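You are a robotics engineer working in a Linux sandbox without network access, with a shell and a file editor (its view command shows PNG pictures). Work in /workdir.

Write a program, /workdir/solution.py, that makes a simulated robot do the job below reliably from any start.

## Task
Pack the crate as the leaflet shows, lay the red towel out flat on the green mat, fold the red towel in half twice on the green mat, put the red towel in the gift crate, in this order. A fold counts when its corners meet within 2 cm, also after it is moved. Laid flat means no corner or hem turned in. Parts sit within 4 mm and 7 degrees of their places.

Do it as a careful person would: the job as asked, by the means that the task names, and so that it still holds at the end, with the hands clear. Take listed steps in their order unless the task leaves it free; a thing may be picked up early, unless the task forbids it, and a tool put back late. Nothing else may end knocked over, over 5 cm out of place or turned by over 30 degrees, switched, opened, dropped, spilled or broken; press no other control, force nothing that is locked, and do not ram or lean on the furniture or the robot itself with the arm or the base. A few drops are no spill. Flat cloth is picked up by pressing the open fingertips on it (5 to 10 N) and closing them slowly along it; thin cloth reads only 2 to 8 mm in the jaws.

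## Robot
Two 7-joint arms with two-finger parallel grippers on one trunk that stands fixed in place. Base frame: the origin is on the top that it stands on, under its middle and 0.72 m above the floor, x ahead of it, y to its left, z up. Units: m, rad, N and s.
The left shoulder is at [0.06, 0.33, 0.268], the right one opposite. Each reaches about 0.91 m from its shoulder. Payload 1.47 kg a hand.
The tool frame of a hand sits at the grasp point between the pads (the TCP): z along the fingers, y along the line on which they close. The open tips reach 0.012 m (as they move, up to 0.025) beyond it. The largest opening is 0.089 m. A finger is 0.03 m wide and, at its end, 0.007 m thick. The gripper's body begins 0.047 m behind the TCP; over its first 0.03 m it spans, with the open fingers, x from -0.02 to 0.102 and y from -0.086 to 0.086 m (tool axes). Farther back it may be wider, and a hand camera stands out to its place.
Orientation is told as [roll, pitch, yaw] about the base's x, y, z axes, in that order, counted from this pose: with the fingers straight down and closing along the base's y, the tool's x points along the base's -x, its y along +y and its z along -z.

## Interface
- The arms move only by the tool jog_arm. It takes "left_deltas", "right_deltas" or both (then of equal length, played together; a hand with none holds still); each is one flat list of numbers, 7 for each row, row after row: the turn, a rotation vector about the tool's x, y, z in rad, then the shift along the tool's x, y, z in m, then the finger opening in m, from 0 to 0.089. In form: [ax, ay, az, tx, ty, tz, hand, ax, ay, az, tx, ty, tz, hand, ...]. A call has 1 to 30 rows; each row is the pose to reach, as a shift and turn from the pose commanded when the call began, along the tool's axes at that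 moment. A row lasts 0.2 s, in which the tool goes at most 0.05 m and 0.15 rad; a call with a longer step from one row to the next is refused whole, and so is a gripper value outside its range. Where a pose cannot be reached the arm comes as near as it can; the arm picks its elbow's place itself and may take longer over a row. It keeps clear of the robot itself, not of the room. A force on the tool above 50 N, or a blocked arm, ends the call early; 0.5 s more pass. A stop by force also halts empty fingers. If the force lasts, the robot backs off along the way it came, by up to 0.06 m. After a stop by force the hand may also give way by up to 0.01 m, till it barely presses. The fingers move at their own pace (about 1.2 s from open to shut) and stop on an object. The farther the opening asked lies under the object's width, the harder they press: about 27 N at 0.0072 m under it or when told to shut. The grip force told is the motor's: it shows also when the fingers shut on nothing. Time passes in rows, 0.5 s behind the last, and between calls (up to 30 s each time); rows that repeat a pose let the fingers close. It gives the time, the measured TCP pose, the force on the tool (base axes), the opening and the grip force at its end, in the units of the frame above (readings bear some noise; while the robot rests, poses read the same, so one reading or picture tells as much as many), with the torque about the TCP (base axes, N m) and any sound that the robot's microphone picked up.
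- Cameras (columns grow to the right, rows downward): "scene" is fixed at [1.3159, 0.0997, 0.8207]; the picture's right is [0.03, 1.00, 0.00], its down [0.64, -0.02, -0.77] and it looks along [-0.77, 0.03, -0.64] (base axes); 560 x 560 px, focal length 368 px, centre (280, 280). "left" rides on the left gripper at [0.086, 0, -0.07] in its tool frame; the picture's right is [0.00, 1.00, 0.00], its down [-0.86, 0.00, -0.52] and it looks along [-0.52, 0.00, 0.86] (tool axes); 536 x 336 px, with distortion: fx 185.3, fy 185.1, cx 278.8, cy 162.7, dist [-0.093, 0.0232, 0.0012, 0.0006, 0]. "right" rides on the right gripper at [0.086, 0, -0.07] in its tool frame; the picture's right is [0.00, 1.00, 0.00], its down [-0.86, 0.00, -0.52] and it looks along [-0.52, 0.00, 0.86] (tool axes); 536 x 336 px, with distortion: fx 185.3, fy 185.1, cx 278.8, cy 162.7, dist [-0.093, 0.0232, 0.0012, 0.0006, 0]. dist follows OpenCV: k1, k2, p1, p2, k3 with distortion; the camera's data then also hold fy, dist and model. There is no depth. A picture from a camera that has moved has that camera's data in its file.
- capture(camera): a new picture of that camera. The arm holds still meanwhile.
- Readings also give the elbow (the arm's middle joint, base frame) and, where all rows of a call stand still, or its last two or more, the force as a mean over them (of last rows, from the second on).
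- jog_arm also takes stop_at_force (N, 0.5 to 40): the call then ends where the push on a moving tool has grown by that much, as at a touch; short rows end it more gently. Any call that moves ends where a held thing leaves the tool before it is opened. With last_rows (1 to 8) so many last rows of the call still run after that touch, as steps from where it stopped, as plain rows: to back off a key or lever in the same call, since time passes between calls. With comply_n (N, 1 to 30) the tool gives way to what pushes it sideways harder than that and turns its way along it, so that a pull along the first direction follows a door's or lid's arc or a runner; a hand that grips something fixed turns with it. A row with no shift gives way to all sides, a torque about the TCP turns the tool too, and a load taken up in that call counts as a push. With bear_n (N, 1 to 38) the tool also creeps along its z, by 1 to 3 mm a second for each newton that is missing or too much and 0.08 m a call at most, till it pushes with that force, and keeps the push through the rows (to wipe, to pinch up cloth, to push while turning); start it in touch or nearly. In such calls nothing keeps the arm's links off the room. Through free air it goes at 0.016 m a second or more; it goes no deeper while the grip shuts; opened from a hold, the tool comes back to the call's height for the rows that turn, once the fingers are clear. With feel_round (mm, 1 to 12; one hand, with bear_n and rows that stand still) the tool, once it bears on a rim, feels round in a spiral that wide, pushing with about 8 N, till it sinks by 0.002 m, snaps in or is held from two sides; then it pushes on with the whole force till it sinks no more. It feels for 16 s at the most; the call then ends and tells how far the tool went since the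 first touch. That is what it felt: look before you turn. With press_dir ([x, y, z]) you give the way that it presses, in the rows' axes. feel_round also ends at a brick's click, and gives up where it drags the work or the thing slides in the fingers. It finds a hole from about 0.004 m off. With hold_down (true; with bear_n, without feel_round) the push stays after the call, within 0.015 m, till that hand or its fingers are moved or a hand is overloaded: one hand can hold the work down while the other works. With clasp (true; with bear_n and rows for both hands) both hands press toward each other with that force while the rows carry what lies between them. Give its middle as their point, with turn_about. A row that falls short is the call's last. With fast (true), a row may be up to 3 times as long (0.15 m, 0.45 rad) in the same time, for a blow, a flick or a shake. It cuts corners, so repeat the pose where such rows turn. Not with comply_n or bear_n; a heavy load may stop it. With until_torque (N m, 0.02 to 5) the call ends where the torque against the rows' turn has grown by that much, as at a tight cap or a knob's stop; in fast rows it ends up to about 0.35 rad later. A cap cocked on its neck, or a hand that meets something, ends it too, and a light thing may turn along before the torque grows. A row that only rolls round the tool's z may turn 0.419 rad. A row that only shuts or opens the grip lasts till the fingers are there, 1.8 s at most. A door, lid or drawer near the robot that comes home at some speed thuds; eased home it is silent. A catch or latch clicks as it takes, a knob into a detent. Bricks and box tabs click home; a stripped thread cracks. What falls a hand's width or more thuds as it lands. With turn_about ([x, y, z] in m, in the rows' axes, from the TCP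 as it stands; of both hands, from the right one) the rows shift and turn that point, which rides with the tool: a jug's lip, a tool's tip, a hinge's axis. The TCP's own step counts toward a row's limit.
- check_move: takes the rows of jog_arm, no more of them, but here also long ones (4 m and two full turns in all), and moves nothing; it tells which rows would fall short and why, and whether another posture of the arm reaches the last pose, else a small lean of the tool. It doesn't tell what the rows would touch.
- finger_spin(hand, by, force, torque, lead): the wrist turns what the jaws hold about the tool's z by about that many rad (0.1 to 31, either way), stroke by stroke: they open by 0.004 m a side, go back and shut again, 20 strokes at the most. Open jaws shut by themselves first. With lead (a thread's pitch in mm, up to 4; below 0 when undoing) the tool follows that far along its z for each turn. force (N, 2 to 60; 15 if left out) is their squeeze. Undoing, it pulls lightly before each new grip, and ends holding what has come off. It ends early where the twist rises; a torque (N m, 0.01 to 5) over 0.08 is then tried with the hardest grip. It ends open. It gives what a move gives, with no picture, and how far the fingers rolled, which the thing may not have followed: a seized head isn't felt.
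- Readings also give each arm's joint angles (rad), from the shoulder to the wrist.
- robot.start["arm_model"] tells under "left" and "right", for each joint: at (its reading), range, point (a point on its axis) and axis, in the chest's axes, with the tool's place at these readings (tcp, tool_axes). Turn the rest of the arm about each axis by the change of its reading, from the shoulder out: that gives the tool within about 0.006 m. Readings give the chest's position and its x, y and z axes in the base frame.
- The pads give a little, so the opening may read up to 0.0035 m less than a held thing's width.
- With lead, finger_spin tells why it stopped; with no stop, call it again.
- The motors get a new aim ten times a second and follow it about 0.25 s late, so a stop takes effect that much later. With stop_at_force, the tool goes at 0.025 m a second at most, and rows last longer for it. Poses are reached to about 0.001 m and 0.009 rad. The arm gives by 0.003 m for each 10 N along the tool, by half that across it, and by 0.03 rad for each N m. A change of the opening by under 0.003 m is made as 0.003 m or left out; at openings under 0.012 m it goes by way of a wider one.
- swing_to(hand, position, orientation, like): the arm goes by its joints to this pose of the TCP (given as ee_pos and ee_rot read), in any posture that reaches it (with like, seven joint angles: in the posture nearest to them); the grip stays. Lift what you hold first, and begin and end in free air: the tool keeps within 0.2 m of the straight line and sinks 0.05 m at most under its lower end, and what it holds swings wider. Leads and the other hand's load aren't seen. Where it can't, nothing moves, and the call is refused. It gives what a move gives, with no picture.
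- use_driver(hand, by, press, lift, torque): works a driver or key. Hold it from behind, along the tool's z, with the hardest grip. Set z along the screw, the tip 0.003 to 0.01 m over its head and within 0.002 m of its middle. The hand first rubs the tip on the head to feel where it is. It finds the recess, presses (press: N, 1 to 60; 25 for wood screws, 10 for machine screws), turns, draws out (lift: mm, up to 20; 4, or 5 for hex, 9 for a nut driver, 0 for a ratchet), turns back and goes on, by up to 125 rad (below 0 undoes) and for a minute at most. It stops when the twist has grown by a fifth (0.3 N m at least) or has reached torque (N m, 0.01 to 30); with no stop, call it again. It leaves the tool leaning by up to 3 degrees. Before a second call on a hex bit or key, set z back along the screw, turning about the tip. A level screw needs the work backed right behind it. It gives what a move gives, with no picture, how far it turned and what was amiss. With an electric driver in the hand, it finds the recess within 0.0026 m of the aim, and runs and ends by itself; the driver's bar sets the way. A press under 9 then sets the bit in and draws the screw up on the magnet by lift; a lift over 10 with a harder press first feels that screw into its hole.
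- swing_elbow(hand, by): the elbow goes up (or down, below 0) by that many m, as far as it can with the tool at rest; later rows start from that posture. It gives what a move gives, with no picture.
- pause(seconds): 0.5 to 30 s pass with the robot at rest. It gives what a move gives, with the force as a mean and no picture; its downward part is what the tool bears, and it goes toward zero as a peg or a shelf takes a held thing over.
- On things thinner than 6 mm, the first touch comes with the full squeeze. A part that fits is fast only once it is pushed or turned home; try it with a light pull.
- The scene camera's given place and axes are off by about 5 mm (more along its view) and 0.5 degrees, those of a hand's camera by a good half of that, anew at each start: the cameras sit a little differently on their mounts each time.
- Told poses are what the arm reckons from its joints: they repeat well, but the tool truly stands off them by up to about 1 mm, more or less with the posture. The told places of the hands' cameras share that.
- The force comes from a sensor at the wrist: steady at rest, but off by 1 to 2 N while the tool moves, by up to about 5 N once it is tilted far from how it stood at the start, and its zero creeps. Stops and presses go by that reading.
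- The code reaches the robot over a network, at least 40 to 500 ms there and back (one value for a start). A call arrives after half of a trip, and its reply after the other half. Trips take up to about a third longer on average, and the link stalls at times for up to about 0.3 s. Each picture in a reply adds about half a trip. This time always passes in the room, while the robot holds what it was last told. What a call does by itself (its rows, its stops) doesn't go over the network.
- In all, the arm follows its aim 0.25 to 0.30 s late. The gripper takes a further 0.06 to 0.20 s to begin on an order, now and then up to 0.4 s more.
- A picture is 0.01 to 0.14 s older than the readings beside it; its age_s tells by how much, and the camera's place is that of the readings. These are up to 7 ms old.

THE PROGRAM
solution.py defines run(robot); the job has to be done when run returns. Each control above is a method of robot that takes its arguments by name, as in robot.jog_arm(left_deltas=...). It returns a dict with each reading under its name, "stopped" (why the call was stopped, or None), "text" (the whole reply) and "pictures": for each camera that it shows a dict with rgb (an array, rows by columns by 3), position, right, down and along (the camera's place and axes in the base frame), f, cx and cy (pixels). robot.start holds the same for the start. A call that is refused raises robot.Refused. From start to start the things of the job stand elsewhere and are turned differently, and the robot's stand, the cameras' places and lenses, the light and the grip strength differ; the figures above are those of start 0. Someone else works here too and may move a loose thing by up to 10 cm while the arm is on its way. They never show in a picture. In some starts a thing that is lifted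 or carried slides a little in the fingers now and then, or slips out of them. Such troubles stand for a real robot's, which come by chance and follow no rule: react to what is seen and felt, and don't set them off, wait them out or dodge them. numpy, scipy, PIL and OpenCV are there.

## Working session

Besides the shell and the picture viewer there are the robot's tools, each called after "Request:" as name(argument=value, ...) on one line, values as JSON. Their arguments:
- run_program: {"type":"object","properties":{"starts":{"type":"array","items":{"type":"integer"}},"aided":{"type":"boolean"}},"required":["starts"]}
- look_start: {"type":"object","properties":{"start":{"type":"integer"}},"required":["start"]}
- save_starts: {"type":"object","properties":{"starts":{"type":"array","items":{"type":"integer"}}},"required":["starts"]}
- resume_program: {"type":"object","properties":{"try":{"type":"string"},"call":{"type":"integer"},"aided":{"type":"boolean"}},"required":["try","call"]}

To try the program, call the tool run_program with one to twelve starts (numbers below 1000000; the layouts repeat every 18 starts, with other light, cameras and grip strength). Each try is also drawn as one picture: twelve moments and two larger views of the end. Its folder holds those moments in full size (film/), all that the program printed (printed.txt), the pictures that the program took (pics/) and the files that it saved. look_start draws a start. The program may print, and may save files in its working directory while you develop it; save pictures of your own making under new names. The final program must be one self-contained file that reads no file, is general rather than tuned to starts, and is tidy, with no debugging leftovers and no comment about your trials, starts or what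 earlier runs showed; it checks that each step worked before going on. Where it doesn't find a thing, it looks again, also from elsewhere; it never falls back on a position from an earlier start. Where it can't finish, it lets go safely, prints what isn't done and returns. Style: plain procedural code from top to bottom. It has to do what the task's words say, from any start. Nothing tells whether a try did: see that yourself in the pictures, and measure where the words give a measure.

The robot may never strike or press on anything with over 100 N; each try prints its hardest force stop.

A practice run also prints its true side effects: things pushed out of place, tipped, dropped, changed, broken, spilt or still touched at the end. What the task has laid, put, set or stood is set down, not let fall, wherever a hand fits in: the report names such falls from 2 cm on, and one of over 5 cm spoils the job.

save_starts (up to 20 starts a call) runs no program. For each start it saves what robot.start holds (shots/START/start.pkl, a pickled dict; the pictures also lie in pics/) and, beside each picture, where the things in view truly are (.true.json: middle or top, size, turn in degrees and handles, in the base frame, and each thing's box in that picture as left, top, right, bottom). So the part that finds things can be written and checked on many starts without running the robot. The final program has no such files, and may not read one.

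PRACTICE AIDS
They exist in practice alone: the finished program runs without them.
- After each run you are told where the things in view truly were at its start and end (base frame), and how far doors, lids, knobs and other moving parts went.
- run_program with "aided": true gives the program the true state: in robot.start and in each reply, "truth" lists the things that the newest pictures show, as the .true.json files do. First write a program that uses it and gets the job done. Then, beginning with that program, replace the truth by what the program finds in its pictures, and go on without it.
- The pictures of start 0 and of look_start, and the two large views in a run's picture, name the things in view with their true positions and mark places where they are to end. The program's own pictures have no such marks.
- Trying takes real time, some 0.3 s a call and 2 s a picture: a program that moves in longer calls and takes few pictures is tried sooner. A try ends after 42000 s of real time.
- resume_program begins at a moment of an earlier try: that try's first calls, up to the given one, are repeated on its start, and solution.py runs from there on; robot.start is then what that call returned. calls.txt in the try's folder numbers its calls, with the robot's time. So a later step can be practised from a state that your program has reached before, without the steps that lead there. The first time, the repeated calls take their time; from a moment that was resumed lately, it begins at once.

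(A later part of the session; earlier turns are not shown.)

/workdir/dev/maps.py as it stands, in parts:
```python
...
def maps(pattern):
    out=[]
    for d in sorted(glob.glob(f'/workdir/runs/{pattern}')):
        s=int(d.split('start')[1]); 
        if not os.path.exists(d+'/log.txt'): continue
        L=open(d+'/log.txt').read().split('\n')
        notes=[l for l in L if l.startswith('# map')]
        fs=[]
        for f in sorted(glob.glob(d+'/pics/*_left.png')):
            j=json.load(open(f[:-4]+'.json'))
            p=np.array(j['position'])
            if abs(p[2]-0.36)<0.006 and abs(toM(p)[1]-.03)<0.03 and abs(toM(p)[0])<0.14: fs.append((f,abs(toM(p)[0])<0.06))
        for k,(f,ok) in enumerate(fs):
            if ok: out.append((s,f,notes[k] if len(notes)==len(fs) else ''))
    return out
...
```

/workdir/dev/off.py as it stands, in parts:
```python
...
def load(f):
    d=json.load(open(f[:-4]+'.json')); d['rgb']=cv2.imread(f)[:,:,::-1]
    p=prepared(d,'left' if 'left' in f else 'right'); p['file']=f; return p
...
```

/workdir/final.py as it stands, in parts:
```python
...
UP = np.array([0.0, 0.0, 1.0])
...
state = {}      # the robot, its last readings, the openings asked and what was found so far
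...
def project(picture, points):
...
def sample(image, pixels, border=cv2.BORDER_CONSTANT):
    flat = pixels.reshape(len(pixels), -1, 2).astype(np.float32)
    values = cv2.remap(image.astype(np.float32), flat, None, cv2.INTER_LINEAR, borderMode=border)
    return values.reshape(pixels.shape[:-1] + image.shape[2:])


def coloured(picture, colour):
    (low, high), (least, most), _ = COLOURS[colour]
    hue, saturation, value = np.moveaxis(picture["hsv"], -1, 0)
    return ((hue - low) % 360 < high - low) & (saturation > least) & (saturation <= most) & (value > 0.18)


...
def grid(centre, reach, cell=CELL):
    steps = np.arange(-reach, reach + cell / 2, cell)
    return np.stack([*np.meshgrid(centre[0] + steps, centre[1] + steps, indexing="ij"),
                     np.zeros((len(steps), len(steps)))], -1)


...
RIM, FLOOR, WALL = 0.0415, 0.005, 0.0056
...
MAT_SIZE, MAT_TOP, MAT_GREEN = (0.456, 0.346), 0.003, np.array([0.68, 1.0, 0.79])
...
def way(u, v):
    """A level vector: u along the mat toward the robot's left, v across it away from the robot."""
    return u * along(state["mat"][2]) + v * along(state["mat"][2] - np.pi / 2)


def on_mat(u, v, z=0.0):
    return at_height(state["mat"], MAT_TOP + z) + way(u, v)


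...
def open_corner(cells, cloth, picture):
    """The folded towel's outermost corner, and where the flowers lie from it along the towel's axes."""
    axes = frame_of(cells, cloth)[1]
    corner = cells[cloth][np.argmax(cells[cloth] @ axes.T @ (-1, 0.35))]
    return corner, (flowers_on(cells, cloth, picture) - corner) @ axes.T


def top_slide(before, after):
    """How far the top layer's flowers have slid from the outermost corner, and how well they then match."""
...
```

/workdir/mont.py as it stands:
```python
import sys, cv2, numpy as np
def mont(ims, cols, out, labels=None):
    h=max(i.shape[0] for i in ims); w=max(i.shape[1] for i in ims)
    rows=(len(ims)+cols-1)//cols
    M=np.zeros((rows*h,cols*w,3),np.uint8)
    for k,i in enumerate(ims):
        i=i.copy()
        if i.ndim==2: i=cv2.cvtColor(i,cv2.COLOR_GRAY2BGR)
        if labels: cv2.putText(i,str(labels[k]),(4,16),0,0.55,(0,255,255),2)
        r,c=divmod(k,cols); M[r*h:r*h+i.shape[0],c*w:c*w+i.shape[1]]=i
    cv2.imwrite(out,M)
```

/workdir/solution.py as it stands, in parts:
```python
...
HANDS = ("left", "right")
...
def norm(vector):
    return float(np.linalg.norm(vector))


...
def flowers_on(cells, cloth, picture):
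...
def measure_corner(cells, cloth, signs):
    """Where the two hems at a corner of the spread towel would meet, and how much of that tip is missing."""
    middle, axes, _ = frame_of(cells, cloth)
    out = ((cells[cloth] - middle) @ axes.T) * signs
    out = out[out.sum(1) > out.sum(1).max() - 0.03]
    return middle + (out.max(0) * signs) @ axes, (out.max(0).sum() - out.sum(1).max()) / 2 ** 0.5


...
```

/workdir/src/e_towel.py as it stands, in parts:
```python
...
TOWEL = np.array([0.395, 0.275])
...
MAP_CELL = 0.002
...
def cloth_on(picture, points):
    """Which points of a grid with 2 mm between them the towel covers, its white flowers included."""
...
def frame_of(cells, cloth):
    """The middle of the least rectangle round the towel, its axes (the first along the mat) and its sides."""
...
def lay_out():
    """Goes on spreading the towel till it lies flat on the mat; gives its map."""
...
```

View /tmp/v1.png

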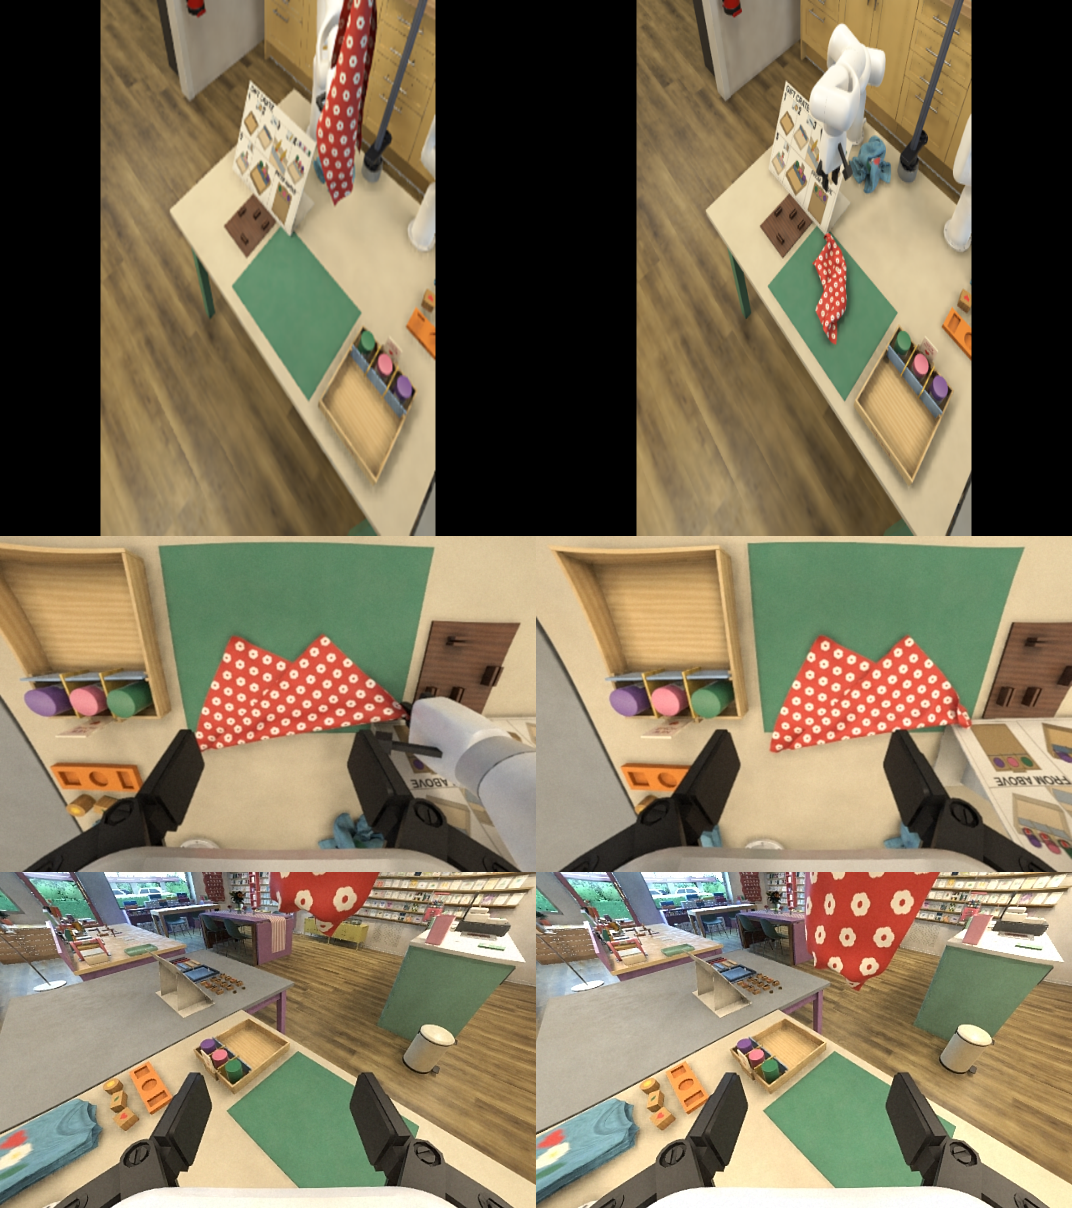

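```bash
cd /workdir/dev; cat > t51.py <<'E'
import cv2,numpy as np,json,glob,os,sys
for s in (2014,2020):
    R=f'/workdir/runs/152_start{s}/'
    fs=sorted(glob.glob(R+'pics/*_left.png'),key=lambda f:int(os.path.basename(f).split('_')[0]))
    print(s)
    for f in fs[-26:]:
        d=json.load(open(f[:-4]+'.json')); print('  ',os.path.basename(f)[:-9],np.round(d['position'],2),end='')
    print()
E
python t51.py; sed -n 425,671p ../src/d_pack.py
```

```text
2014
   244 [-0.13  0.62  0.25]   248 [0.03 0.65 0.22]   252 [0.31 0.39 0.36]   257 [0.23 0.48 0.36]   304 [0.29 0.42 0.36]   313 [0.32 0.39 0.36]   317 [0.23 0.48 0.36]   365 [0.3  0.42 0.36]   415 [0.32 0.4  0.36]   469 [0.32 0.4  0.36]   473 [0.2  0.51 0.36]   480 [0.43 0.28 0.36]   529 [0.06 0.69 0.23]   533 [0.39 0.32 0.36]   542 [0.39 0.32 0.36]   544 [0.36 0.4  0.2 ]   559 [0.39 0.32 0.36]   561 [0.35 0.4  0.2 ]   577 [0.39 0.32 0.36]   579 [0.34 0.41 0.2 ]   604 [0.06 0.69 0.23]   605 [0.06 0.69 0.23]   612 [0.06 0.69 0.23]   613 [0.06 0.69 0.23]   619 [0.06 0.69 0.23]   620 [0.06 0.69 0.23]
2020
   216 [-0.09  0.65  0.2 ]   220 [0.68 0.3  0.2 ]   228 [-0.15  0.71  0.21]   233 [-0.15  0.71  0.21]   236 [0.59 0.1  0.2 ]   243 [-0.13  0.62  0.23]   252 [-0.13  0.62  0.24]   253 [-0.13  0.62  0.24]   257 [0.03 0.65 0.22]   261 [0.32 0.39 0.36]   266 [0.23 0.48 0.36]   313 [0.3  0.41 0.36]   360 [0.32 0.39 0.36]   403 [0.32 0.39 0.36]   449 [0.32 0.39 0.36]   493 [0.32 0.39 0.36]   497 [0.2  0.51 0.36]   502 [0.43 0.28 0.36]   551 [0.07 0.69 0.23]   555 [0.39 0.32 0.36]   563 [0.39 0.32 0.36]   565 [0.36 0.4  0.2 ]   591 [0.07 0.69 0.23]   592 [0.07 0.69 0.23]   601 [0.06 0.69 0.23]   602 [0.06 0.69 0.23]
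            return
        move("left", at_height(seen, FLOOR + SIZES[name][2] + 0.036), width=0.066)
        descend("left", DIVIDER_TOP + 0.025 + 0.015 * lean, 3.0, step=0.003)
        grip_part("left", name, TIN_WIDTH)
        move("left", at_height(goal, aim("left")[0][2] + 0.002), step=0.002)
        descend("left", aim("left")[0][2] - 0.004, 3.0, step=0.001)
        leave_tin(name)
    raise Trouble(f"the {name} does not stand in its place")


def put_tin(name, lean):
    """Carries a tin to its cell, as low as the things on the way allow, and sets it in."""
    z = FLOOR + SIZES[name][2] - TIN_GRIP_DEPTH
    high = beside(state["places"]["greeting board"], aim("left")[0], place_in_crate(name)) < 0.09
    look_at_crate(lambda: upright_pose("left", name, place_in_crate(name), z + 0.075, lean), z + 0.08 + 0.025 * high)
    move("left", at_height(place_in_crate(name), z + 0.068))
    descend("left", z - 0.004, 3.0, step=0.003)
    note(name, "down", round(pose("left")[0][2] - z, 4))
    if pose("left")[0][2] > z + 0.025:
        raise Trouble(f"the {name} did not go into its cell")
    leave_tin(name)
    centre_tin(name, lean)


def check_tins():
    """Puts right a tin that was shifted while the later parts were packed."""
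    def over(name):
        return grip_pose(place_in_crate(name), 0.145, crosswise("left", state["crate"]))

    follow_crate()
    travel("left", *over("candle tin"))
    picture = look("left")
    note("crate from there", fit([picture], crate_outline(), "wood", state["crate"], (7, 5, 3, 2, 1.5)), state["crate"])
    for name in TINS:
        seen, share = refine_tin([picture], name, place_in_crate(name), FLOOR)
        note("last check", name, (seen - place_in_crate(name)[:2]) * 1e3, round(share, 2), part(name))
        if share > CLEAR_RIM and norm(seen - place_in_crate(name)[:2]) > 0.0034:
            travel("left", *over(name), 0.0, TIN_WIDTH + 0.006)
            centre_tin(name)


# ---------------------------------------------------------------- a part that has been moved or has fallen

def hand_for(name, place):
    """The left hand packs; the right one fetches what is too far from it."""
    too_far = distance_of("left", place) > max(0.8 if name in TINS else 0.69, distance_of("right", place))
    return "right" if too_far else "left"


def locate(name, last_seen):
    """Looks for a part round the place where it was last; gives its middle and its axes."""
    twins = [other for other in SIZES if other != name and PART_COLOURS[other] == PART_COLOURS[name]]
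    around = last_seen
    for number in range(6):
        hand = hand_for(name, around)
        park(OTHER[hand])
        pictures = views_over(hand, around)
        for picture, twin in product(pictures, twins):
            picture["free"] &= ~pixels_of(picture, part_outline(twin, state["feet"][twin]), state["places"][twin])
        score, middle, axes = spot_pose(pictures, name, around, 0.3 if name in TINS else 0.16)
        note("located", middle, axes[2], part(name))
        if name in TINS:
            place, rim = refine_tin(pictures, name, middle, MAT_TOP)
            note("rim", place, round(rim, 2))
            if rim > CLEAR_RIM:
                return at_height(place, MAT_TOP + SIZES[name][2] / 2), np.eye(3)
        if score > 0.4 and norm((middle - around)[:2]) < 0.08:
            return middle, right_way_round(pictures, name, middle, axes)
        around = middle if score > 0.3 and number % 2 == 0 else last_seen + 0.1 * along(2.1 * number)
    raise Trouble(f"the {name} was not found")


def in_frame(frame, place, axes):
    return frame[0] + frame[1] @ place, frame[1] @ axes


def grips_from_above(name, up):
    """The width to grip, and the grips in a part's own frame, when its axis up points upward.

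    A board that lies flat is taken by its edges. A part that does not stand keeps its top free.
    """
    size, flat = SIZES[name], up[1] != 0
    across = np.eye(3)[1 if not flat else 2 if name in DIVIDERS else 0]
    depth = 0.0065 if flat else 0.04 if name in TINS and up[0] else 0.027
    asides = [(0.017 - size[2] / 2) * (1 - up[2]) * UP + x * up[2] * along(0)
              for x in ([0.0, 0.03, -0.03] if "long" in name else [0.0])]
    if across[2]:
        offsets = [0.022, 0.05, 0.085] if "long" in name else [0.022]
        asides = [side * x * along(0) for side in (1, -1) for x in offsets]
    back = size @ abs(up) / 2 - depth + tip_length(size @ across)
    return size @ across, [(aside + back * up, np.c_[np.cross(up, side * across), side * across, -up])
                           for aside in asides for side in (1, -1)]


def meetings(giver, name, grip):
    """The poses of both hands, leaning toward each other, in which the other one takes a part by its top."""
    up = -grip[1][:, 2]
    aside = np.sign(grip[0][0]) * min(abs(grip[0][0]) - 0.047, 0) * abs(up[1])
    top = np.array([aside, 0, SIZES[name][2] / 2 - GRIP_DEPTH])
    for slant, yaw in product((0.0, 0.3, 0.6, 0.9), (0.0, np.pi)):
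        toward = JOINT_SENSE[giver] * way(np.cos(slant), np.sin(slant))
        a, b = unit(UP - toward), unit(UP + toward)
        frame = on_mat(-0.08, 0, 0.15), np.c_[a, b, np.cross(a, b)] @ [up, UP, np.cross(up, UP)]
        if tool_axes(yaw)[:, 0] @ up < 0.5:
            yield [(giver, *in_frame(frame, *grip)), (OTHER[giver], *in_frame(frame, top, tool_axes(yaw)))]


def strain(hand, place, axes):
    """Grows as a pose takes the wrist toward its stop, or the arm toward the ends of its reach."""
    wrist = place - WRIST * axes[:, 2]
    turned, stretched = wrist_turn(hand, wrist, yaw_and_lean(axes)[0]), wrist_reach(hand, place, axes) - 0.45
    return (turned / 2.6) ** 6 + (stretched / 0.23) ** 6


def times_tried(place):
    return sum(norm((place - tried)[:2]) < 0.015 for tried in state["tried"])


def slide_clear(hand, middle):
    """Draws a board that lies flat toward open ground, with the fingertips on it."""
    goals = at_height(shifted(state["crate"], 0, BAY_Y), 0), on_mat(-0.1, -0.1)
    goal = min(goals, key=lambda spot: norm(spot - middle))
    travel(hand, middle + 0.075 * UP, aim(hand)[1], aim(hand)[0][2] + 0.02)
    set_fingers(hand, 0.008)
    descend(hand, middle[2], 3.0, step=0.003)
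    move(hand, aim(hand)[0] + 0.03 * unit(at_height(goal - middle, 0)), step=0.003, bear_n=3.0)


def pick_up(hand, name, frame):
    """Picks up a part that leans or lies; gives the hand that holds it by its top in the end."""
    index = np.argmax([*abs(frame[1][2, :2]), frame[1][2, 2]])
    width, grips = grips_from_above(name, np.sign(frame[1][2, index]) * np.eye(3)[index])
    plans = [[(hand, *in_frame(frame, *grip)), *meeting]
             for grip in grips for meeting in ([[]] if index == 2 else meetings(hand, name, grip))]
    plans.sort(key=lambda plan: sum(strain(*step) for step in plan) + 3 * times_tried(plan[0][1]))
    for idle in (hand, OTHER[hand]):
        park(idle)
    plan = next((plan for plan in plans[:10] if all(can_reach(*step) for step in plan)), None)
    if plan is None:
        raise Trouble(f"the {name} lies out of reach")
    _, place, axes = plan[0]
    note("plan", index, [(mm(step[1]), round(strain(*step), 2)) for step in plan])
    state["tried"].append(place)
    growth = (tip_length(width) - tip_length(width + 0.014) + 0.0003) * axes[:, 2]
    travel(hand, place - 0.04 * axes[:, 2], axes, width=width + 0.014)
    move(hand, place + growth, step=0.002, stop_at_force=3.0)
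    note("short by", (place + growth - pose(hand)[0]) @ axes[:, 2], part(name))
    if (place + growth - pose(hand)[0]) @ axes[:, 2] > (0.012, 0.006, 0.018)[index]:
        if index == 1:
            slide_clear(hand, frame[0])
        raise Trouble(f"the fingers met something at the {name}")
    move(hand, aim(hand)[0] - growth)
    grip_part(hand, name, width)
    return hand if index == 2 else hand_over(name, *plan[1:])


def hand_over(name, giving, taking):
    taker, place, axes = taking
    travel(*giving)
    stand_by(taker)
    travel(taker, place - 0.07 * axes[:, 2], axes, 0.0, SIZES[name][1] + 0.024)
    move(taker, place, step=0.005, stop_at_force=5.0)
    note("meeting", part(name), pose(taker)[0] - place)
    if norm(pose(taker)[0] - place) > 0.01:
        raise Trouble(f"the {name} could not be handed over")
    grip_part(taker, name, SIZES[name][1])
    release(OTHER[taker])
    return taker


def free_hands(name):
    """Draws the hands back after a trouble, sets down what they hold, and tells where the part was last."""
    busy = sorted((hand for hand in HANDS if aim(hand)[0][2] < SAFE_HEIGHT - 0.05), key=lambda hand: aim(hand)[0][2])
    last_seen = aim(busy[0])[0] if busy else state["places"][name]
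    holder = next((hand for hand in (*busy, *HANDS) if any(holds_part(hand, width) for width in SIZES[name])), None)
    for hand in busy:
        if hand != holder:
            release(hand)
    if holder is None:
        return last_seen
    lean = norm(yaw_and_lean(aim(holder)[1])[1])
    return stand_aside(holder, name, lean if name in TINS and lean < 0.7 else 0.0)


def find_standing(name, last_seen):
    """Finds a part anew and, if it does not stand upright, stands it up."""
    for _ in range(3):
        frame = middle, axes = locate(name, last_seen)
        state["places"][name] = np.r_[middle[:2], heading(axes[:, 0])]
        if axes[2, 2] > 0.996:
            state["feet"][name] = middle[2] - SIZES[name][2] / 2
            return
        last_seen = stand_aside(pick_up(hand_for(name, middle), name, frame), name)
    raise Trouble(f"the {name} could not be stood up")


# ---------------------------------------------------------------- packing the crate

def pack_part(name):
    place, goal = state["places"][name], place_in_crate(name)
    if norm(np.r_[(place - goal)[:2], state["feet"][name] - SEATS[name]]) < 0.003:
        return
    if hand_for(name, place) == "right":
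        park("left")
        if name in BOARDS:
            take_board("right", name, state["mat"])
        find_standing(name, stand_aside("right", name, take_tin("right", name) if name in TINS else 0.0))
    park("right")
    if name in BOARDS:
        put_board(name, take_board("left", name, goal))
    else:
        put_tin(name, take_tin("left", name))


def pack_with_retries(name, last_seen=None):
    for tries_left in range(9, -1, -1):
        try:
            if last_seen is not None:
                find_standing(name, last_seen)
            pack_part(name)
            break
        except Trouble as trouble:
            note("TROUBLE", trouble)
            last_seen = free_hands(name)
            if not tries_left:
                raise
            print("Once more:", trouble)
    state["places"][name], state["feet"][name] = place_in_crate(name), SEATS[name]
    state["tried"] = []


def find_parts(pictures):
    rack = find("rack with the dividers", spot_rack, pictures)[0]
    state["feet"] = {name: RACK_TOP if name in BOARDS else 0.0 for name in PLACES}
    for tin in TINS:
        state["places"][tin] = find(tin, lambda views: spot_tin(views, tin, (rack, 0.33)), pictures)
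        note("found", tin, state["places"][tin])
    measure_boards(hand_for("long divider", rack), rack)


def pack_crate(pictures):
    """Puts the parts into the crate in the leaflet's order."""
    find_parts(pictures)
    for name in PLACES:
        pack_with_retries(name)
    check_tins()
    state["places"] = {}
```

```bash
cd /workdir/dev; cat > t52.py <<'E'
from off import *
G=lay_out.__globals__; G['note']=lambda *a:0
cal=pickle.load(open('/workdir/runs/151_start2003/cal.pkl','rb')); state['mat']=cal['mat']; state['crate']=np.array([0.031,0.656,2.365]); print(cal.get('crate'))
def ortho(p,c,half,z,res=0.0006):
    a=np.arange(-half,half,res); P=c[None,None]*[1,1,0]+z*UP-a[None,:,None]*way(1,0)-a[:,None,None]*way(0,1)
    return cv2.resize(sample(p['rgb'],project(p,P))[:,:,::-1].clip(0,255).astype(np.uint8),(400,400))
rows=[]
for s,ns in ((2014,(533,577,605,613,620)),(2020,(497,502,563,592,602))):
    r=[]
    for n in ns:
        p=load(f'/workdir/runs/152_start{s}/pics/{n}_left.png')
        c=np.array([0.065,0.69,0]) if n>585 else on_mat(-0.11,0.02) if n>520 else on_mat(0.11 if n==497 else -0.11,0.03)
        r.append(ortho(p,c,0.13 if n>520 else 0.17,0.008))
    rows.append(np.hstack(r))
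cv2.imwrite('/tmp/v2.png',np.vstack(rows))
def tm(p):
    cells=grid(on_mat(0,0.035),0.4,MAP_CELL)+(MAT_TOP+0.002)*UP; return cells,cloth_on(p,cells),p
for s,ms,bs in ((2014,(533,542,559,577),(605,613,620)),(2020,(555,563),(592,602))):
    L=lambda n:load(f'/workdir/runs/152_start{s}/pics/{n}_left.png')
    fl=open_corner(*tm(L(ms[1])))[1]
    for n in ms:
        v=tm(L(n)); print(s,n,(frame_of(*v[:2])[2]-TOWEL/2).round(4),top_slide(fl,open_corner(*v)[1]))
    for n in bs:
        p=L(n); cells=grid(np.array([0.063,0.688]),0.2,MAP_CELL)+(FLOOR+0.006)*UP; p['free']&=~coloured(p,'wood'); v=cells,cloth_on(p,cells),p
        print(s,n,(frame_of(*v[:2])[2]-TOWEL/2).round(4),top_slide(fl,open_corner(*v)[1]))
E
python t52.py
```

```text
[0.0364 0.658  5.4974]
2014 533 [0.004  0.0002] (array([-0.002, -0.016]), np.float64(0.8625931761084142))
2014 542 [0.0027 0.0009] (array([0., 0.]), np.float64(1.0))
2014 559 [ 0.0045 -0.0028] (array([0.002, 0.   ]), np.float64(0.8322678565606484))
2014 577 [ 0.0048 -0.0025] (array([-0.002, -0.016]), np.float64(0.815861420433021))
2014 605 [0.0037 0.0054] (array([0.008, 0.004]), np.float64(0.6654531377308109))
2014 613 [0.0034 0.0067] (array([0.006, 0.002]), np.float64(0.6483702842164111))
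2014 620 [0.0024 0.007 ] (array([0.004, 0.004]), np.float64(0.6447920753112079))
2020 555 [ 0.0002 -0.0031] (array([0.008, 0.028]), np.float64(0.9214155590844145))
2020 563 [ 0.0005 -0.0032] (array([0., 0.]), np.float64(1.0))
2020 592 [ 0.0008 -0.0038] (array([0.01 , 0.002]), np.float64(0.9083416630613362))
2020 602 [ 0.0012 -0.0047] (array([0.006, 0.004]), np.float64(0.9107082386447423))
```

View /tmp/v2.png

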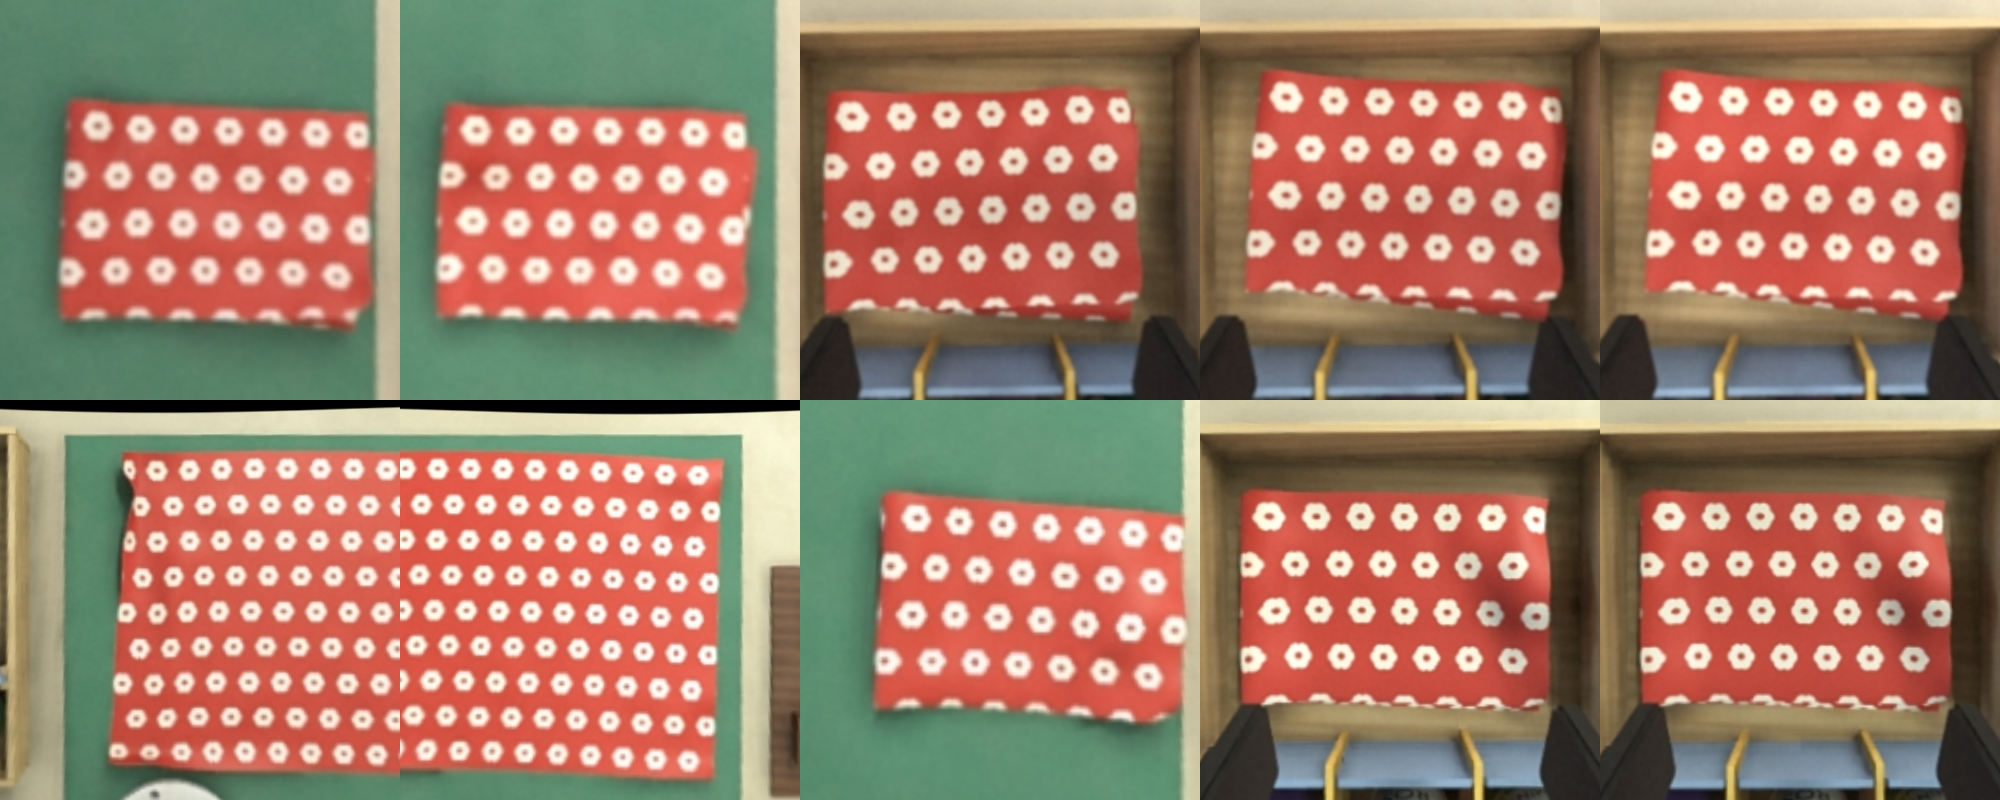

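```bash
cd /workdir/runs; for d in 152_*; do echo $d $(stat -c %y $d/solution.py | cut -c12-19) $(ls -t --time-style=+%H:%M:%S -l $d/pics | sed -n 2p | awk '{print $6}') $(stat -c %y $d/calls.txt | cut -c12-19); done; cd ../dev; cat > t53.py <<'E'
from off import *
G=lay_out.__globals__; G['note']=lambda *a:0
cal0=pickle.load(open('/workdir/runs/151_start2003/cal.pkl','rb'))
def ortho(p,c,half,z,n=200):
    a=np.linspace(-half,half,n); P=c[None,None]*[1,1,0]+z*UP-a[None,:,None]*way(1,0)-a[:,None,None]*way(0,1)
    return np.ascontiguousarray(sample(p['rgb'],project(p,P))[:,:,::-1].clip(0,255).astype(np.uint8))
def tm(p):
    cells=grid(on_mat(0,0.035),0.4,MAP_CELL)+(MAT_TOP+0.002)*UP; return cells,cloth_on(p,cells),p
rows=[]
for R in sorted(glob.glob('/workdir/runs/15[012]_*')):
    if int(R[-4:])%18==7: continue
    state.update(mat=cal0['mat'],mount={h:np.zeros(6) for h in HANDS},gains={h:np.ones(3) for h in HANDS})
    if os.path.exists(R+'/cal.pkl'): state.update(pickle.load(open(R+'/cal.pkl','rb')))
    fs=sorted(glob.glob(R+'/pics/*_left.png'),key=lambda f:int(os.path.basename(f).split('_')[0]))
    pos=[np.array(json.load(open(f[:-4]+'.json'))['position']) for f in fs[-30:]]; fs=fs[-30:]
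    if norm(pos[-1]-[0.06,0.69,0.23])>0.03: continue
    p=load(fs[-1]); cells=grid(np.array([0.063,0.688]),0.2,MAP_CELL)+(FLOOR+0.006)*UP; p['free']&=~coloured(p,'wood'); cl=cloth_on(p,cells)
    mid,axes,sides=frame_of(cells,cl); F=(flowers_on(cells,cl,p)-mid)@axes.T; C=(cells[cl]-mid)@axes.T
    band=C[(C[:,0]>-0.085)&(C[:,0]<-0.055),1]; f=F[(F[:,0]>-0.09)&(F[:,0]<-0.045),1]
    out=f'{R[-13:-10]} {R[-4:]} exc {((sides-TOWEL/2)*1e3).round()} far {(np.percentile(band,99)-f.max())*1e3:.0f} near {(f.max()-np.percentile(band,1))*1e3:.0f} dents'
    r=[]
    for side,at in ((1,[0.2,0.51,0.36]),(-1,[0.43,0.28,0.36])):
        k=max(i for i,q in enumerate(pos) if norm(q-at)<0.025); v=tm(load(fs[k]))
        for end in (-1,1):
            c,g=measure_corner(*v[:2],(side,end)); im=ortho(v[2],c+way(-0.025*side,-0.025*end),0.05,0.005,150); cv2.putText(im,f'{R[-11:-10]}/{R[-2:]} {g*1e3:.0f}',(30,80),0,0.5,(0,0,0),2); r.append(im)
    rows.append(np.hstack(r)); print(out)
while len(rows)%3: rows.append(rows[0]*0)
n=len(rows)//3; cv2.imwrite('/tmp/v3.png',np.hstack([np.vstack(rows[i*n:(i+1)*n]) for i in range(3)]))
E
python t53.py; grep -H "^# FOLD" ../runs/15[01]_*/log.txt | awk -F: '{a[$1]=$0} END{for(k in a) print a[k]}' | sort | cut -c9-200
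```

```text
152_start2012 07:48:15 00:00:00 00:00:00
152_start2013 07:48:16 00:00:00 00:00:00
152_start2014 07:48:15 00:00:00 00:00:00
152_start2015 07:48:12 00:00:00 00:00:00
152_start2016 07:48:17 00:00:00 00:00:00
152_start2018 07:48:39 00:00:00 00:00:00
152_start2019 07:48:38 00:00:00 00:00:00
152_start2020 07:48:39 00:00:00 00:00:00
152_start2021 07:48:16 00:00:00 00:00:00
152_start2022 07:48:33 00:00:00 00:00:00
152_start2023 07:48:40 00:00:00 00:00:00
150 2000 exc [ 4. -2.] far 15 near 118 dents
150 2001 exc [ 2. -1.] far 15 near 119 dents
150 2003 exc [ 2. -2.] far 14 near 120 dents
150 2004 exc [ 5. -2.] far 15 near 117 dents
150 2006 exc [ 1. -3.] far 14 near 118 dents
150 2008 exc [ 2. -2.] far 16 near 118 dents
150 2009 exc [ 4. -2.] far 15 near 118 dents
150 2010 exc [ 1. -2.] far 14 near 118 dents
150 2011 exc [ 2. -2.] far 15 near 116 dents
151 2000 exc [ 4. -2.] far 14 near 119 dents
151 2002 exc [ 5. -2.] far 14 near 121 dents
151 2006 exc [ 2. -2.] far 15 near 118 dents
151 2007 exc [ 2. -1.] far 16 near 120 dents
151 2011 exc [ 2. -2.] far 14 near 118 dents
152 2012 exc [8. 1.] far 16 near 120 dents
152 2014 exc [2. 7.] far 13 near 134 dents
152 2015 exc [ 2. -1.] far 14 near 118 dents
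152 2016 exc [ 1. -3.] far 15 near 118 dents
152 2018 exc [ 2. -2.] far 14 near 119 dents
152 2019 exc [ 1. -2.] far 15 near 119 dents
152 2020 exc [ 1. -5.] far 13 near 117 dents
152 2022 exc [ 5. -1.] far 16 near 119 dents
150_start2000/log.txt:# FOLD (396,67,0) [ 0.0042 -0.0022] 1.0 [0.1398 0.139  0.0049 0.0025] 
150_start2001/log.txt:# FOLD (395,64,0) [ 0.0016 -0.001 ] 0.998 [0.1383 0.1391 0.0034 0.0025] 
150_start2003/log.txt:# FOLD (396,68,0) [ 0.0016 -0.0023] 0.999 [0.1391 0.1399 0.004  0.0038] 
150_start2004/log.txt:# FOLD (394,66,0) [ 0.0047 -0.0017] 0.999 [0.1379 0.1401 0.0032 0.0018] 
150_start2005/log.txt:# FOLD (373,87,0) [ 0.0031 -0.0014] 0.999 [0.1389 0.1369 0.0035 0.0028] 
150_start2006/log.txt:# FOLD (393,68,0) [ 0.0008 -0.0034] 1.006 [0.1411 0.1402 0.002  0.005 ] 
150_start2008/log.txt:# FOLD (396,66,0) [ 0.002  -0.0019] 1.0 [0.1393 0.1384 0.0033 0.0023] 
150_start2009/log.txt:# FOLD (394,65,0) [ 0.0035 -0.0021] 0.999 [0.1386 0.1401 0.0047 0.0017] 
150_start2010/log.txt:# FOLD (392,64,0) [ 0.0012 -0.0021] 0.994 [0.1391 0.1386 0.0022 0.0033] 
150_start2011/log.txt:# FOLD (395,67,0) [ 0.0026 -0.002 ] 0.996 [0.1381 0.14   0.004  0.0012] 
151_start1105/log.txt:# FOLD (395,65,0) [ 0.0034 -0.0014] 1.001 ('(303,136,3) (1,0,5) (-10,-7,11) (-3,-5,12)', 15, 0.028)
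151_start2000/log.txt:# FOLD (396,68,0) [ 0.0035 -0.0022] 0.999 ('(303,136,3) (-1,0,5) (-7,-1,9) (-2,1,10)', 9, 0.022)
151_start2002/log.txt:# FOLD (396,60,0) [ 0.0048 -0.0017] 0.997 ('(300,117,3) (-3,-1,4) (27,-3,7) (-6,-1,5)', 33, 0.029)
151_start2004/log.txt:# FOLD (-123,16,0) [ 0.0016 -0.0002] 0.999 ('(-221,75,1) (-1,-4,4) (-8,-1,5) (-3,0,15)', 14, 0.023)
151_start2006/log.txt:# FOLD (395,68,0) [ 0.0017 -0.002 ] 0.999 ('(302,136,3) (1,-2,5) (-4,2,12) (0,0,15)', 12, 0.026)
151_start2007/log.txt:# FOLD (396,62,0) [ 0.0024 -0.0007] 0.998 ('(301,125,3) (-4,2,6) (-4,-11,5) (-8,-4,15)', 15, 0.025)
151_start2011/log.txt:# FOLD (398,68,0) [ 0.0019 -0.0017] 0.998 ('(307,141,7) (-2,-2,7) (-4,-3,9) (-1,-2,14)', 7, 0.022)
```

View /tmp/v3.png

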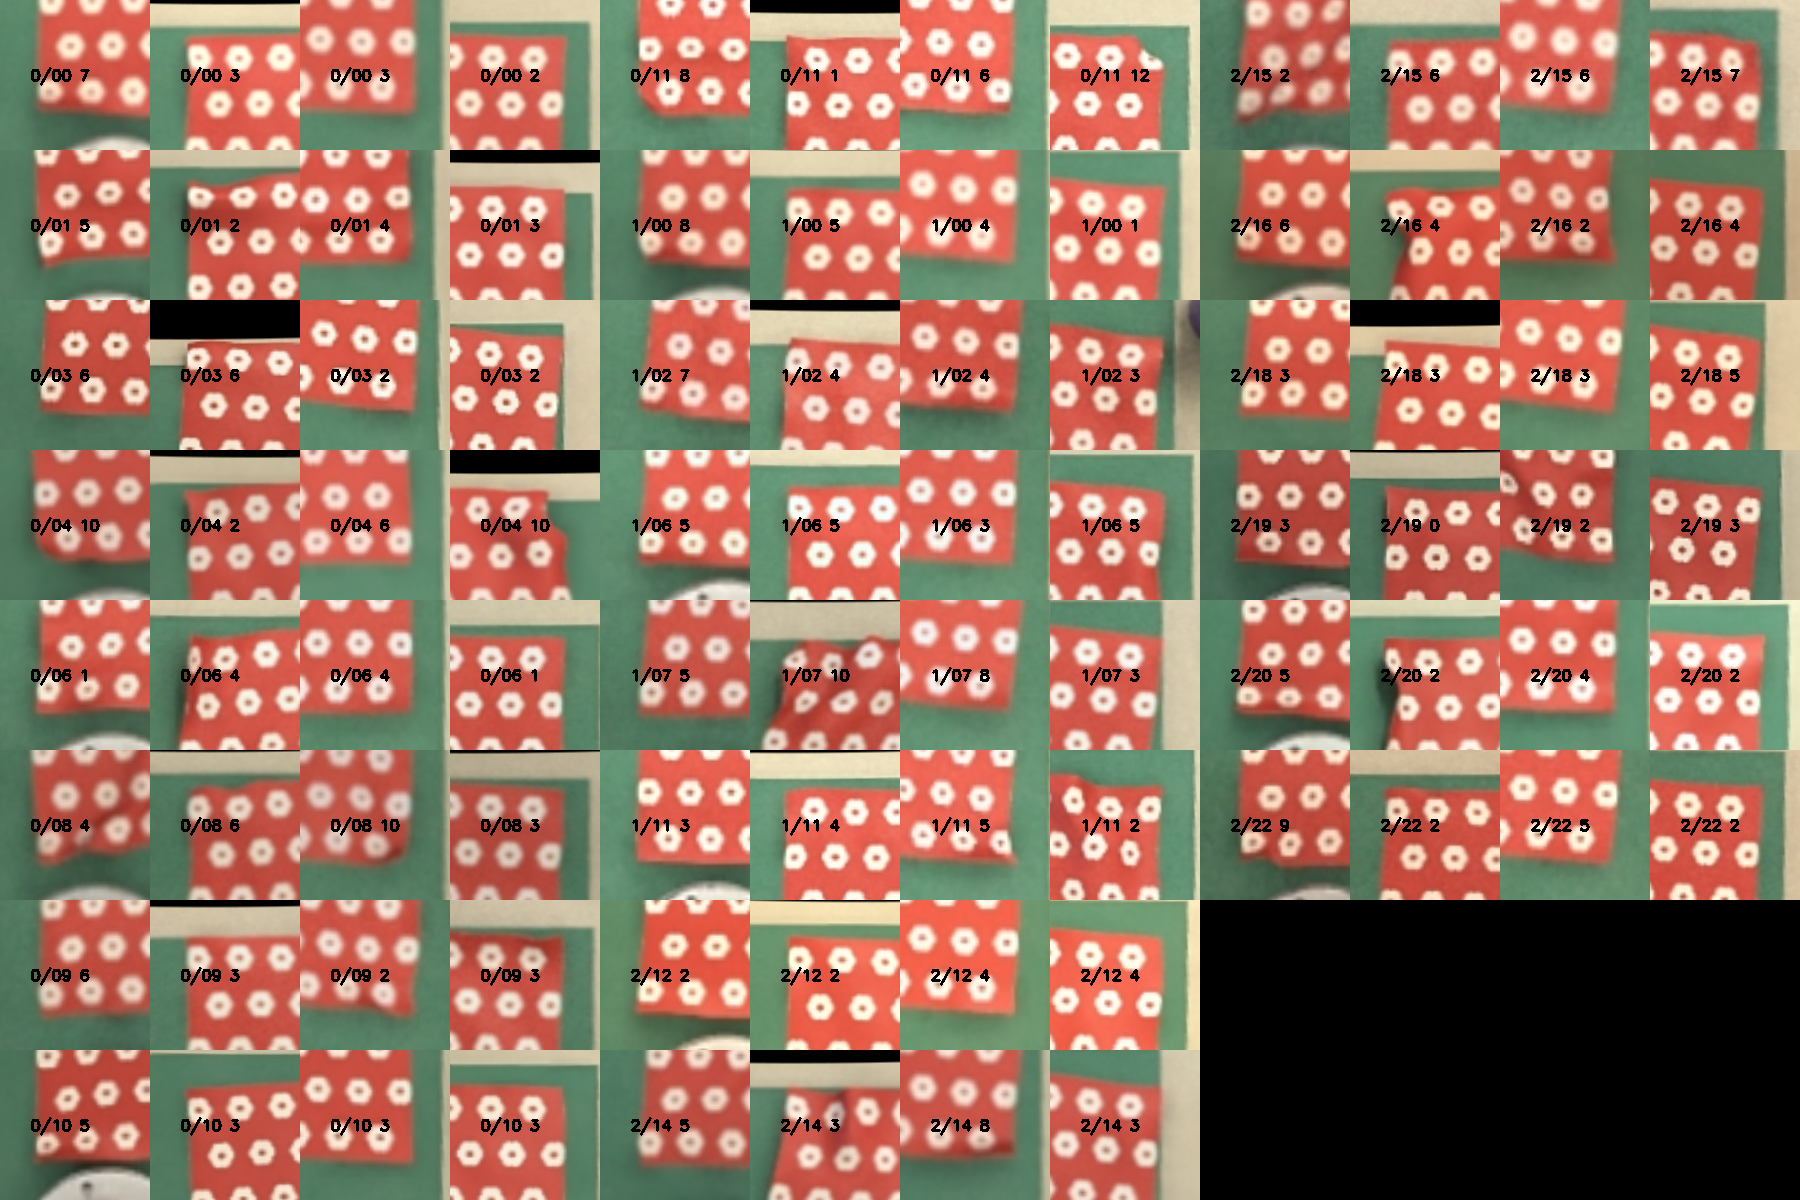

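```bash
cd /workdir/dev; cat > t54.py <<'E'
from off import *
import re
n=0
for f in sorted(glob.glob('/workdir/runs/1[45]*/log.txt')):
    hits=[]
    for l in open(f):
        for m in re.finditer(r' ([lr]) n=\d+ p=(\[.*?\]).*?q=\[(.*?)\]',l):
            q=[float(x) for x in m.group(3).split(',')]; n+=1
            if abs(q[4])>1.9: hits.append((l.split()[0],m.group(1),m.group(2),q))
    if hits: print(f[14:28],len(hits),hits[0],min(hits,key=lambda h:h[3][5]))
print(n)
S=pickle.load(open('/workdir/shots/0/start.pkl','rb')); print([j['range'] for j in S['arm_model']['right']['joints']] if 'joints' in S['arm_model']['right'] else S['arm_model']['right'])
R='/workdir/runs/152_start2021'
fs=sorted(glob.glob(R+'/pics/*_left.png'),key=lambda f:int(os.path.basename(f).split('_')[0]))
print([(os.path.basename(f)[:-9],np.round(json.load(open(f[:-4]+'.json'))['position'],2).tolist()) for f in fs[-7:]])
ims=[cv2.resize(cv2.imread(f),None,fx=1.6,fy=1.6) for f in fs[-4:]]
film=[cv2.resize(cv2.imread(f)[130:330,180:420],(572,476)) for f in sorted(glob.glob(R+'/film/*'))[8:11]]
cv2.imwrite('/tmp/v4.png',np.vstack([np.hstack(ims[:2]),np.hstack(ims[2:]),np.hstack(film)]))
E
python t54.py | cut -c1-330; tail -42 ../runs/152_start2021/calls.txt | awk '{printf "%s:%s:%s ", $1,$2,substr($4,1,3)}'; grep -n "^SIZES" -A6 ../src/*.py; grep -n "def views_over" -A12 ../src/d_pack.py;  grep -n "def spot_pose" -A42 ../src/c_things.py | cut -d- -f2-
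```

```text
38503
{'at': [-0.87127, -0.31503, 0.54053, 2.10504, 0.16546, 1.31161, 2.74313], 'range': [[-3.05433, 3.05433], [-2.02458, 2.05949], [-3.05433, 3.05433], [-0.05236, 3.15905], [-3.05433, 3.05433], [-1.65806, 3.10669], [-3.05433, 3.05433]], 'point': [[0.06, -0.33, 0.0], [0.06, -0.33, 0.0], [0.0016, -0.2605, 0.2786], [0.0498, -0.2759, 0.2
[('347', [0.55, 0.16, 0.23]), ('349', [0.5, 0.06, 0.23]), ('351', [0.39, 0.1, 0.23]), ('367', [0.45, 0.22, 0.23]), ('369', [0.55, 0.16, 0.23]), ('372', [0.5, 0.06, 0.23]), ('374', [0.39, 0.1, 0.23])]
304:547.0:cap 305:550.0:jog 306:550.1:cap 307:553.2:jog 308:553.2:cap 309:560.9:jog 310:562.7:jog 311:562.8:che 312:562.9:che 313:563.0:che 314:568.9:jog 315:571.4:jog 316:572.4:jog 317:574.0:jog 318:577.5:jog 319:580.1:jog 320:581.7:jog 321:583.1:jog 322:585.5:jog 323:585.6:cap 324:588.6:jog 325:588.7:cap 326:591.8:jog 327:591.8:cap 328:594.9:jog 329:595.0:cap 330:602.6:jog 331:604.4:jog 332:604.5:che 333:604.6:che 334:604.7:che 335:610.7:jog 336:611.8:jog 337:613.0:jog 338:614.6:jog 339:618.2:jog 340:621.0:jog 341:622.8:jog 342:624.3:jog 343:625.1:jog 344:626.1:jog 345:631.5:jog ../src/c_things.py:20:SIZES = ({name: np.array([length, BOARD_THICKNESS, height]) for name, (_, length, height) in BOARDS.items()}
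../src/c_things.py-21-         | {name: np.array([TIN_WIDTH, TIN_WIDTH, height]) for name, (_, height) in TINS.items()})
../src/c_things.py-22-SEATS = {name: 0.0215 if name == "greeting board" else FLOOR for name in SIZES}     # the heights of their feet
../src/c_things.py-23-
../src/c_things.py-24-# Where the leaflet puts them: x, y and yaw in the crate's frame. A short divider's notch is ahead.
../src/c_things.py-25-CELLS_X, CELLS_Y = 0.0794, -0.0963
../src/c_things.py-26-PLACES = {"long divider": (0.0, SIDE_GROOVES_Y, 0.0),
44:def views_over(hand, place):
45-    """Pictures from over a place, but not from right by the leaflet, with the camera on four sides of it."""
46-    u, v = mat_place(place)
47-    place = place + (u < -0.03) * way(0, max(-0.14 - v, 0))
48-    bearing, distance, pictures = bearing_of(hand, place), distance_of(hand, place), []
49-    over = at_height(SHOULDER[hand] + np.clip(distance, 0.26, 0.63) * along(bearing), 0.16)
50-    lean = np.clip(3 * (distance - 0.63), 0, 0.4) * along(bearing)
51-    for aside in np.array([-2.2, -0.75, 0.75, 2.2]) * (1 if polar(hand, *aim(hand))[3] < np.pi else -1):
52-        travel(hand, over, tool_axes(bearing + np.pi + aside, lean), 0.0 if pictures else None, OPEN)
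53-        pictures.append(look(hand))
54-    return pictures
55-
56-
211:def spot_pose(pictures, name, around, reach):
    """The score, middle and axes of a part: the best of many poses are kept and varied, ever more finely."""
    chance = state["chance"]
    for picture in pictures:
        picture["layers"] = np.dstack([picture["rgb"], own_colour(picture, name), picture["free"]])
    cells = np.concatenate([grid(around, reach, 0.006) + z * UP for z in np.arange(0.006, 0.06, 0.008)])
    seen = sum(sample(np.dstack([telltale(picture, name) & picture["free"], picture["free"]]), project(picture, cells))
               for picture in pictures)
    odds = (seen[..., 0] / (seen[..., 1] + 0.5)).ravel().astype(float) ** 6 + 1e-12
    middles = chance.choice(cells.reshape(-1, 3), 8000, p=odds / odds.sum())
    axes = Rotation.random(len(middles), chance).as_matrix()
    swing = np.minimum(50, 3 / SIZES[name][[2, 0, 0]])
    for gap in np.geomspace(0.008, 0.002, 20):
        scores = likeness(pictures, name, middles, axes, gap) * (abs(middles[:, 2] - 0.035) < 0.04)
        best = np.argsort(-scores)[:int(16000 * gap)]
        parents = np.resize(best, 900)
        change = gap * chance.normal(size=(2, 900, 3)) * chance.random((900, 1))
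        change[:, :len(best)] = 0.0
        middles = middles[parents] + change[0]
        axes = axes[parents] @ Rotation.from_rotvec(swing * change[1]).as_matrix()
    guess = np.r_[middles[0], turn_between(np.eye(3), axes[0])]
    values, share = fit(pictures, part_outline(name, -SIZES[name][2] / 2), edge_colour(name), guess, (3, 2), free_frame)
    note("spotted", name, round(scores.max(), 2), round(share, 2))
    return scores.max(), *free_frame(values)


def marks(name):
    """Points, from a part's middle, at which its colour is missing: its label, slots, notch or writing."""
    if name in TINS:
        return np.array([at_height(TIN_WIDTH / 2 * along(k / 3), z) for k in range(19) for z in (-0.012, -0.018)])
    xs, zs = {"blue": ([-0.039, 0.039], [0.006, 0.012, 0.018]), "yellow": ([0.034], [-0.006, -0.012, -0.018]),
              "white": (np.arange(-0.016, 0.017, 0.002), np.arange(0.016, 0.034, 0.002))}[PART_COLOURS[name]]
    return np.array(list(product(xs, [0.0], zs)))


def right_way_round(pictures, name, middle, axes):
    """Of the axes that give the same outline, those that fit the part's marks. A tin's y is made level."""
    def colour_at_marks(way):
        return sum(sample(contrast(picture, PART_COLOURS[name]), project(picture, middle + marks(name) @ way.T)).sum()
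                   for picture in pictures)

    if name in TINS:
        level = unit(np.cross(axes[:, 2], UP))
```

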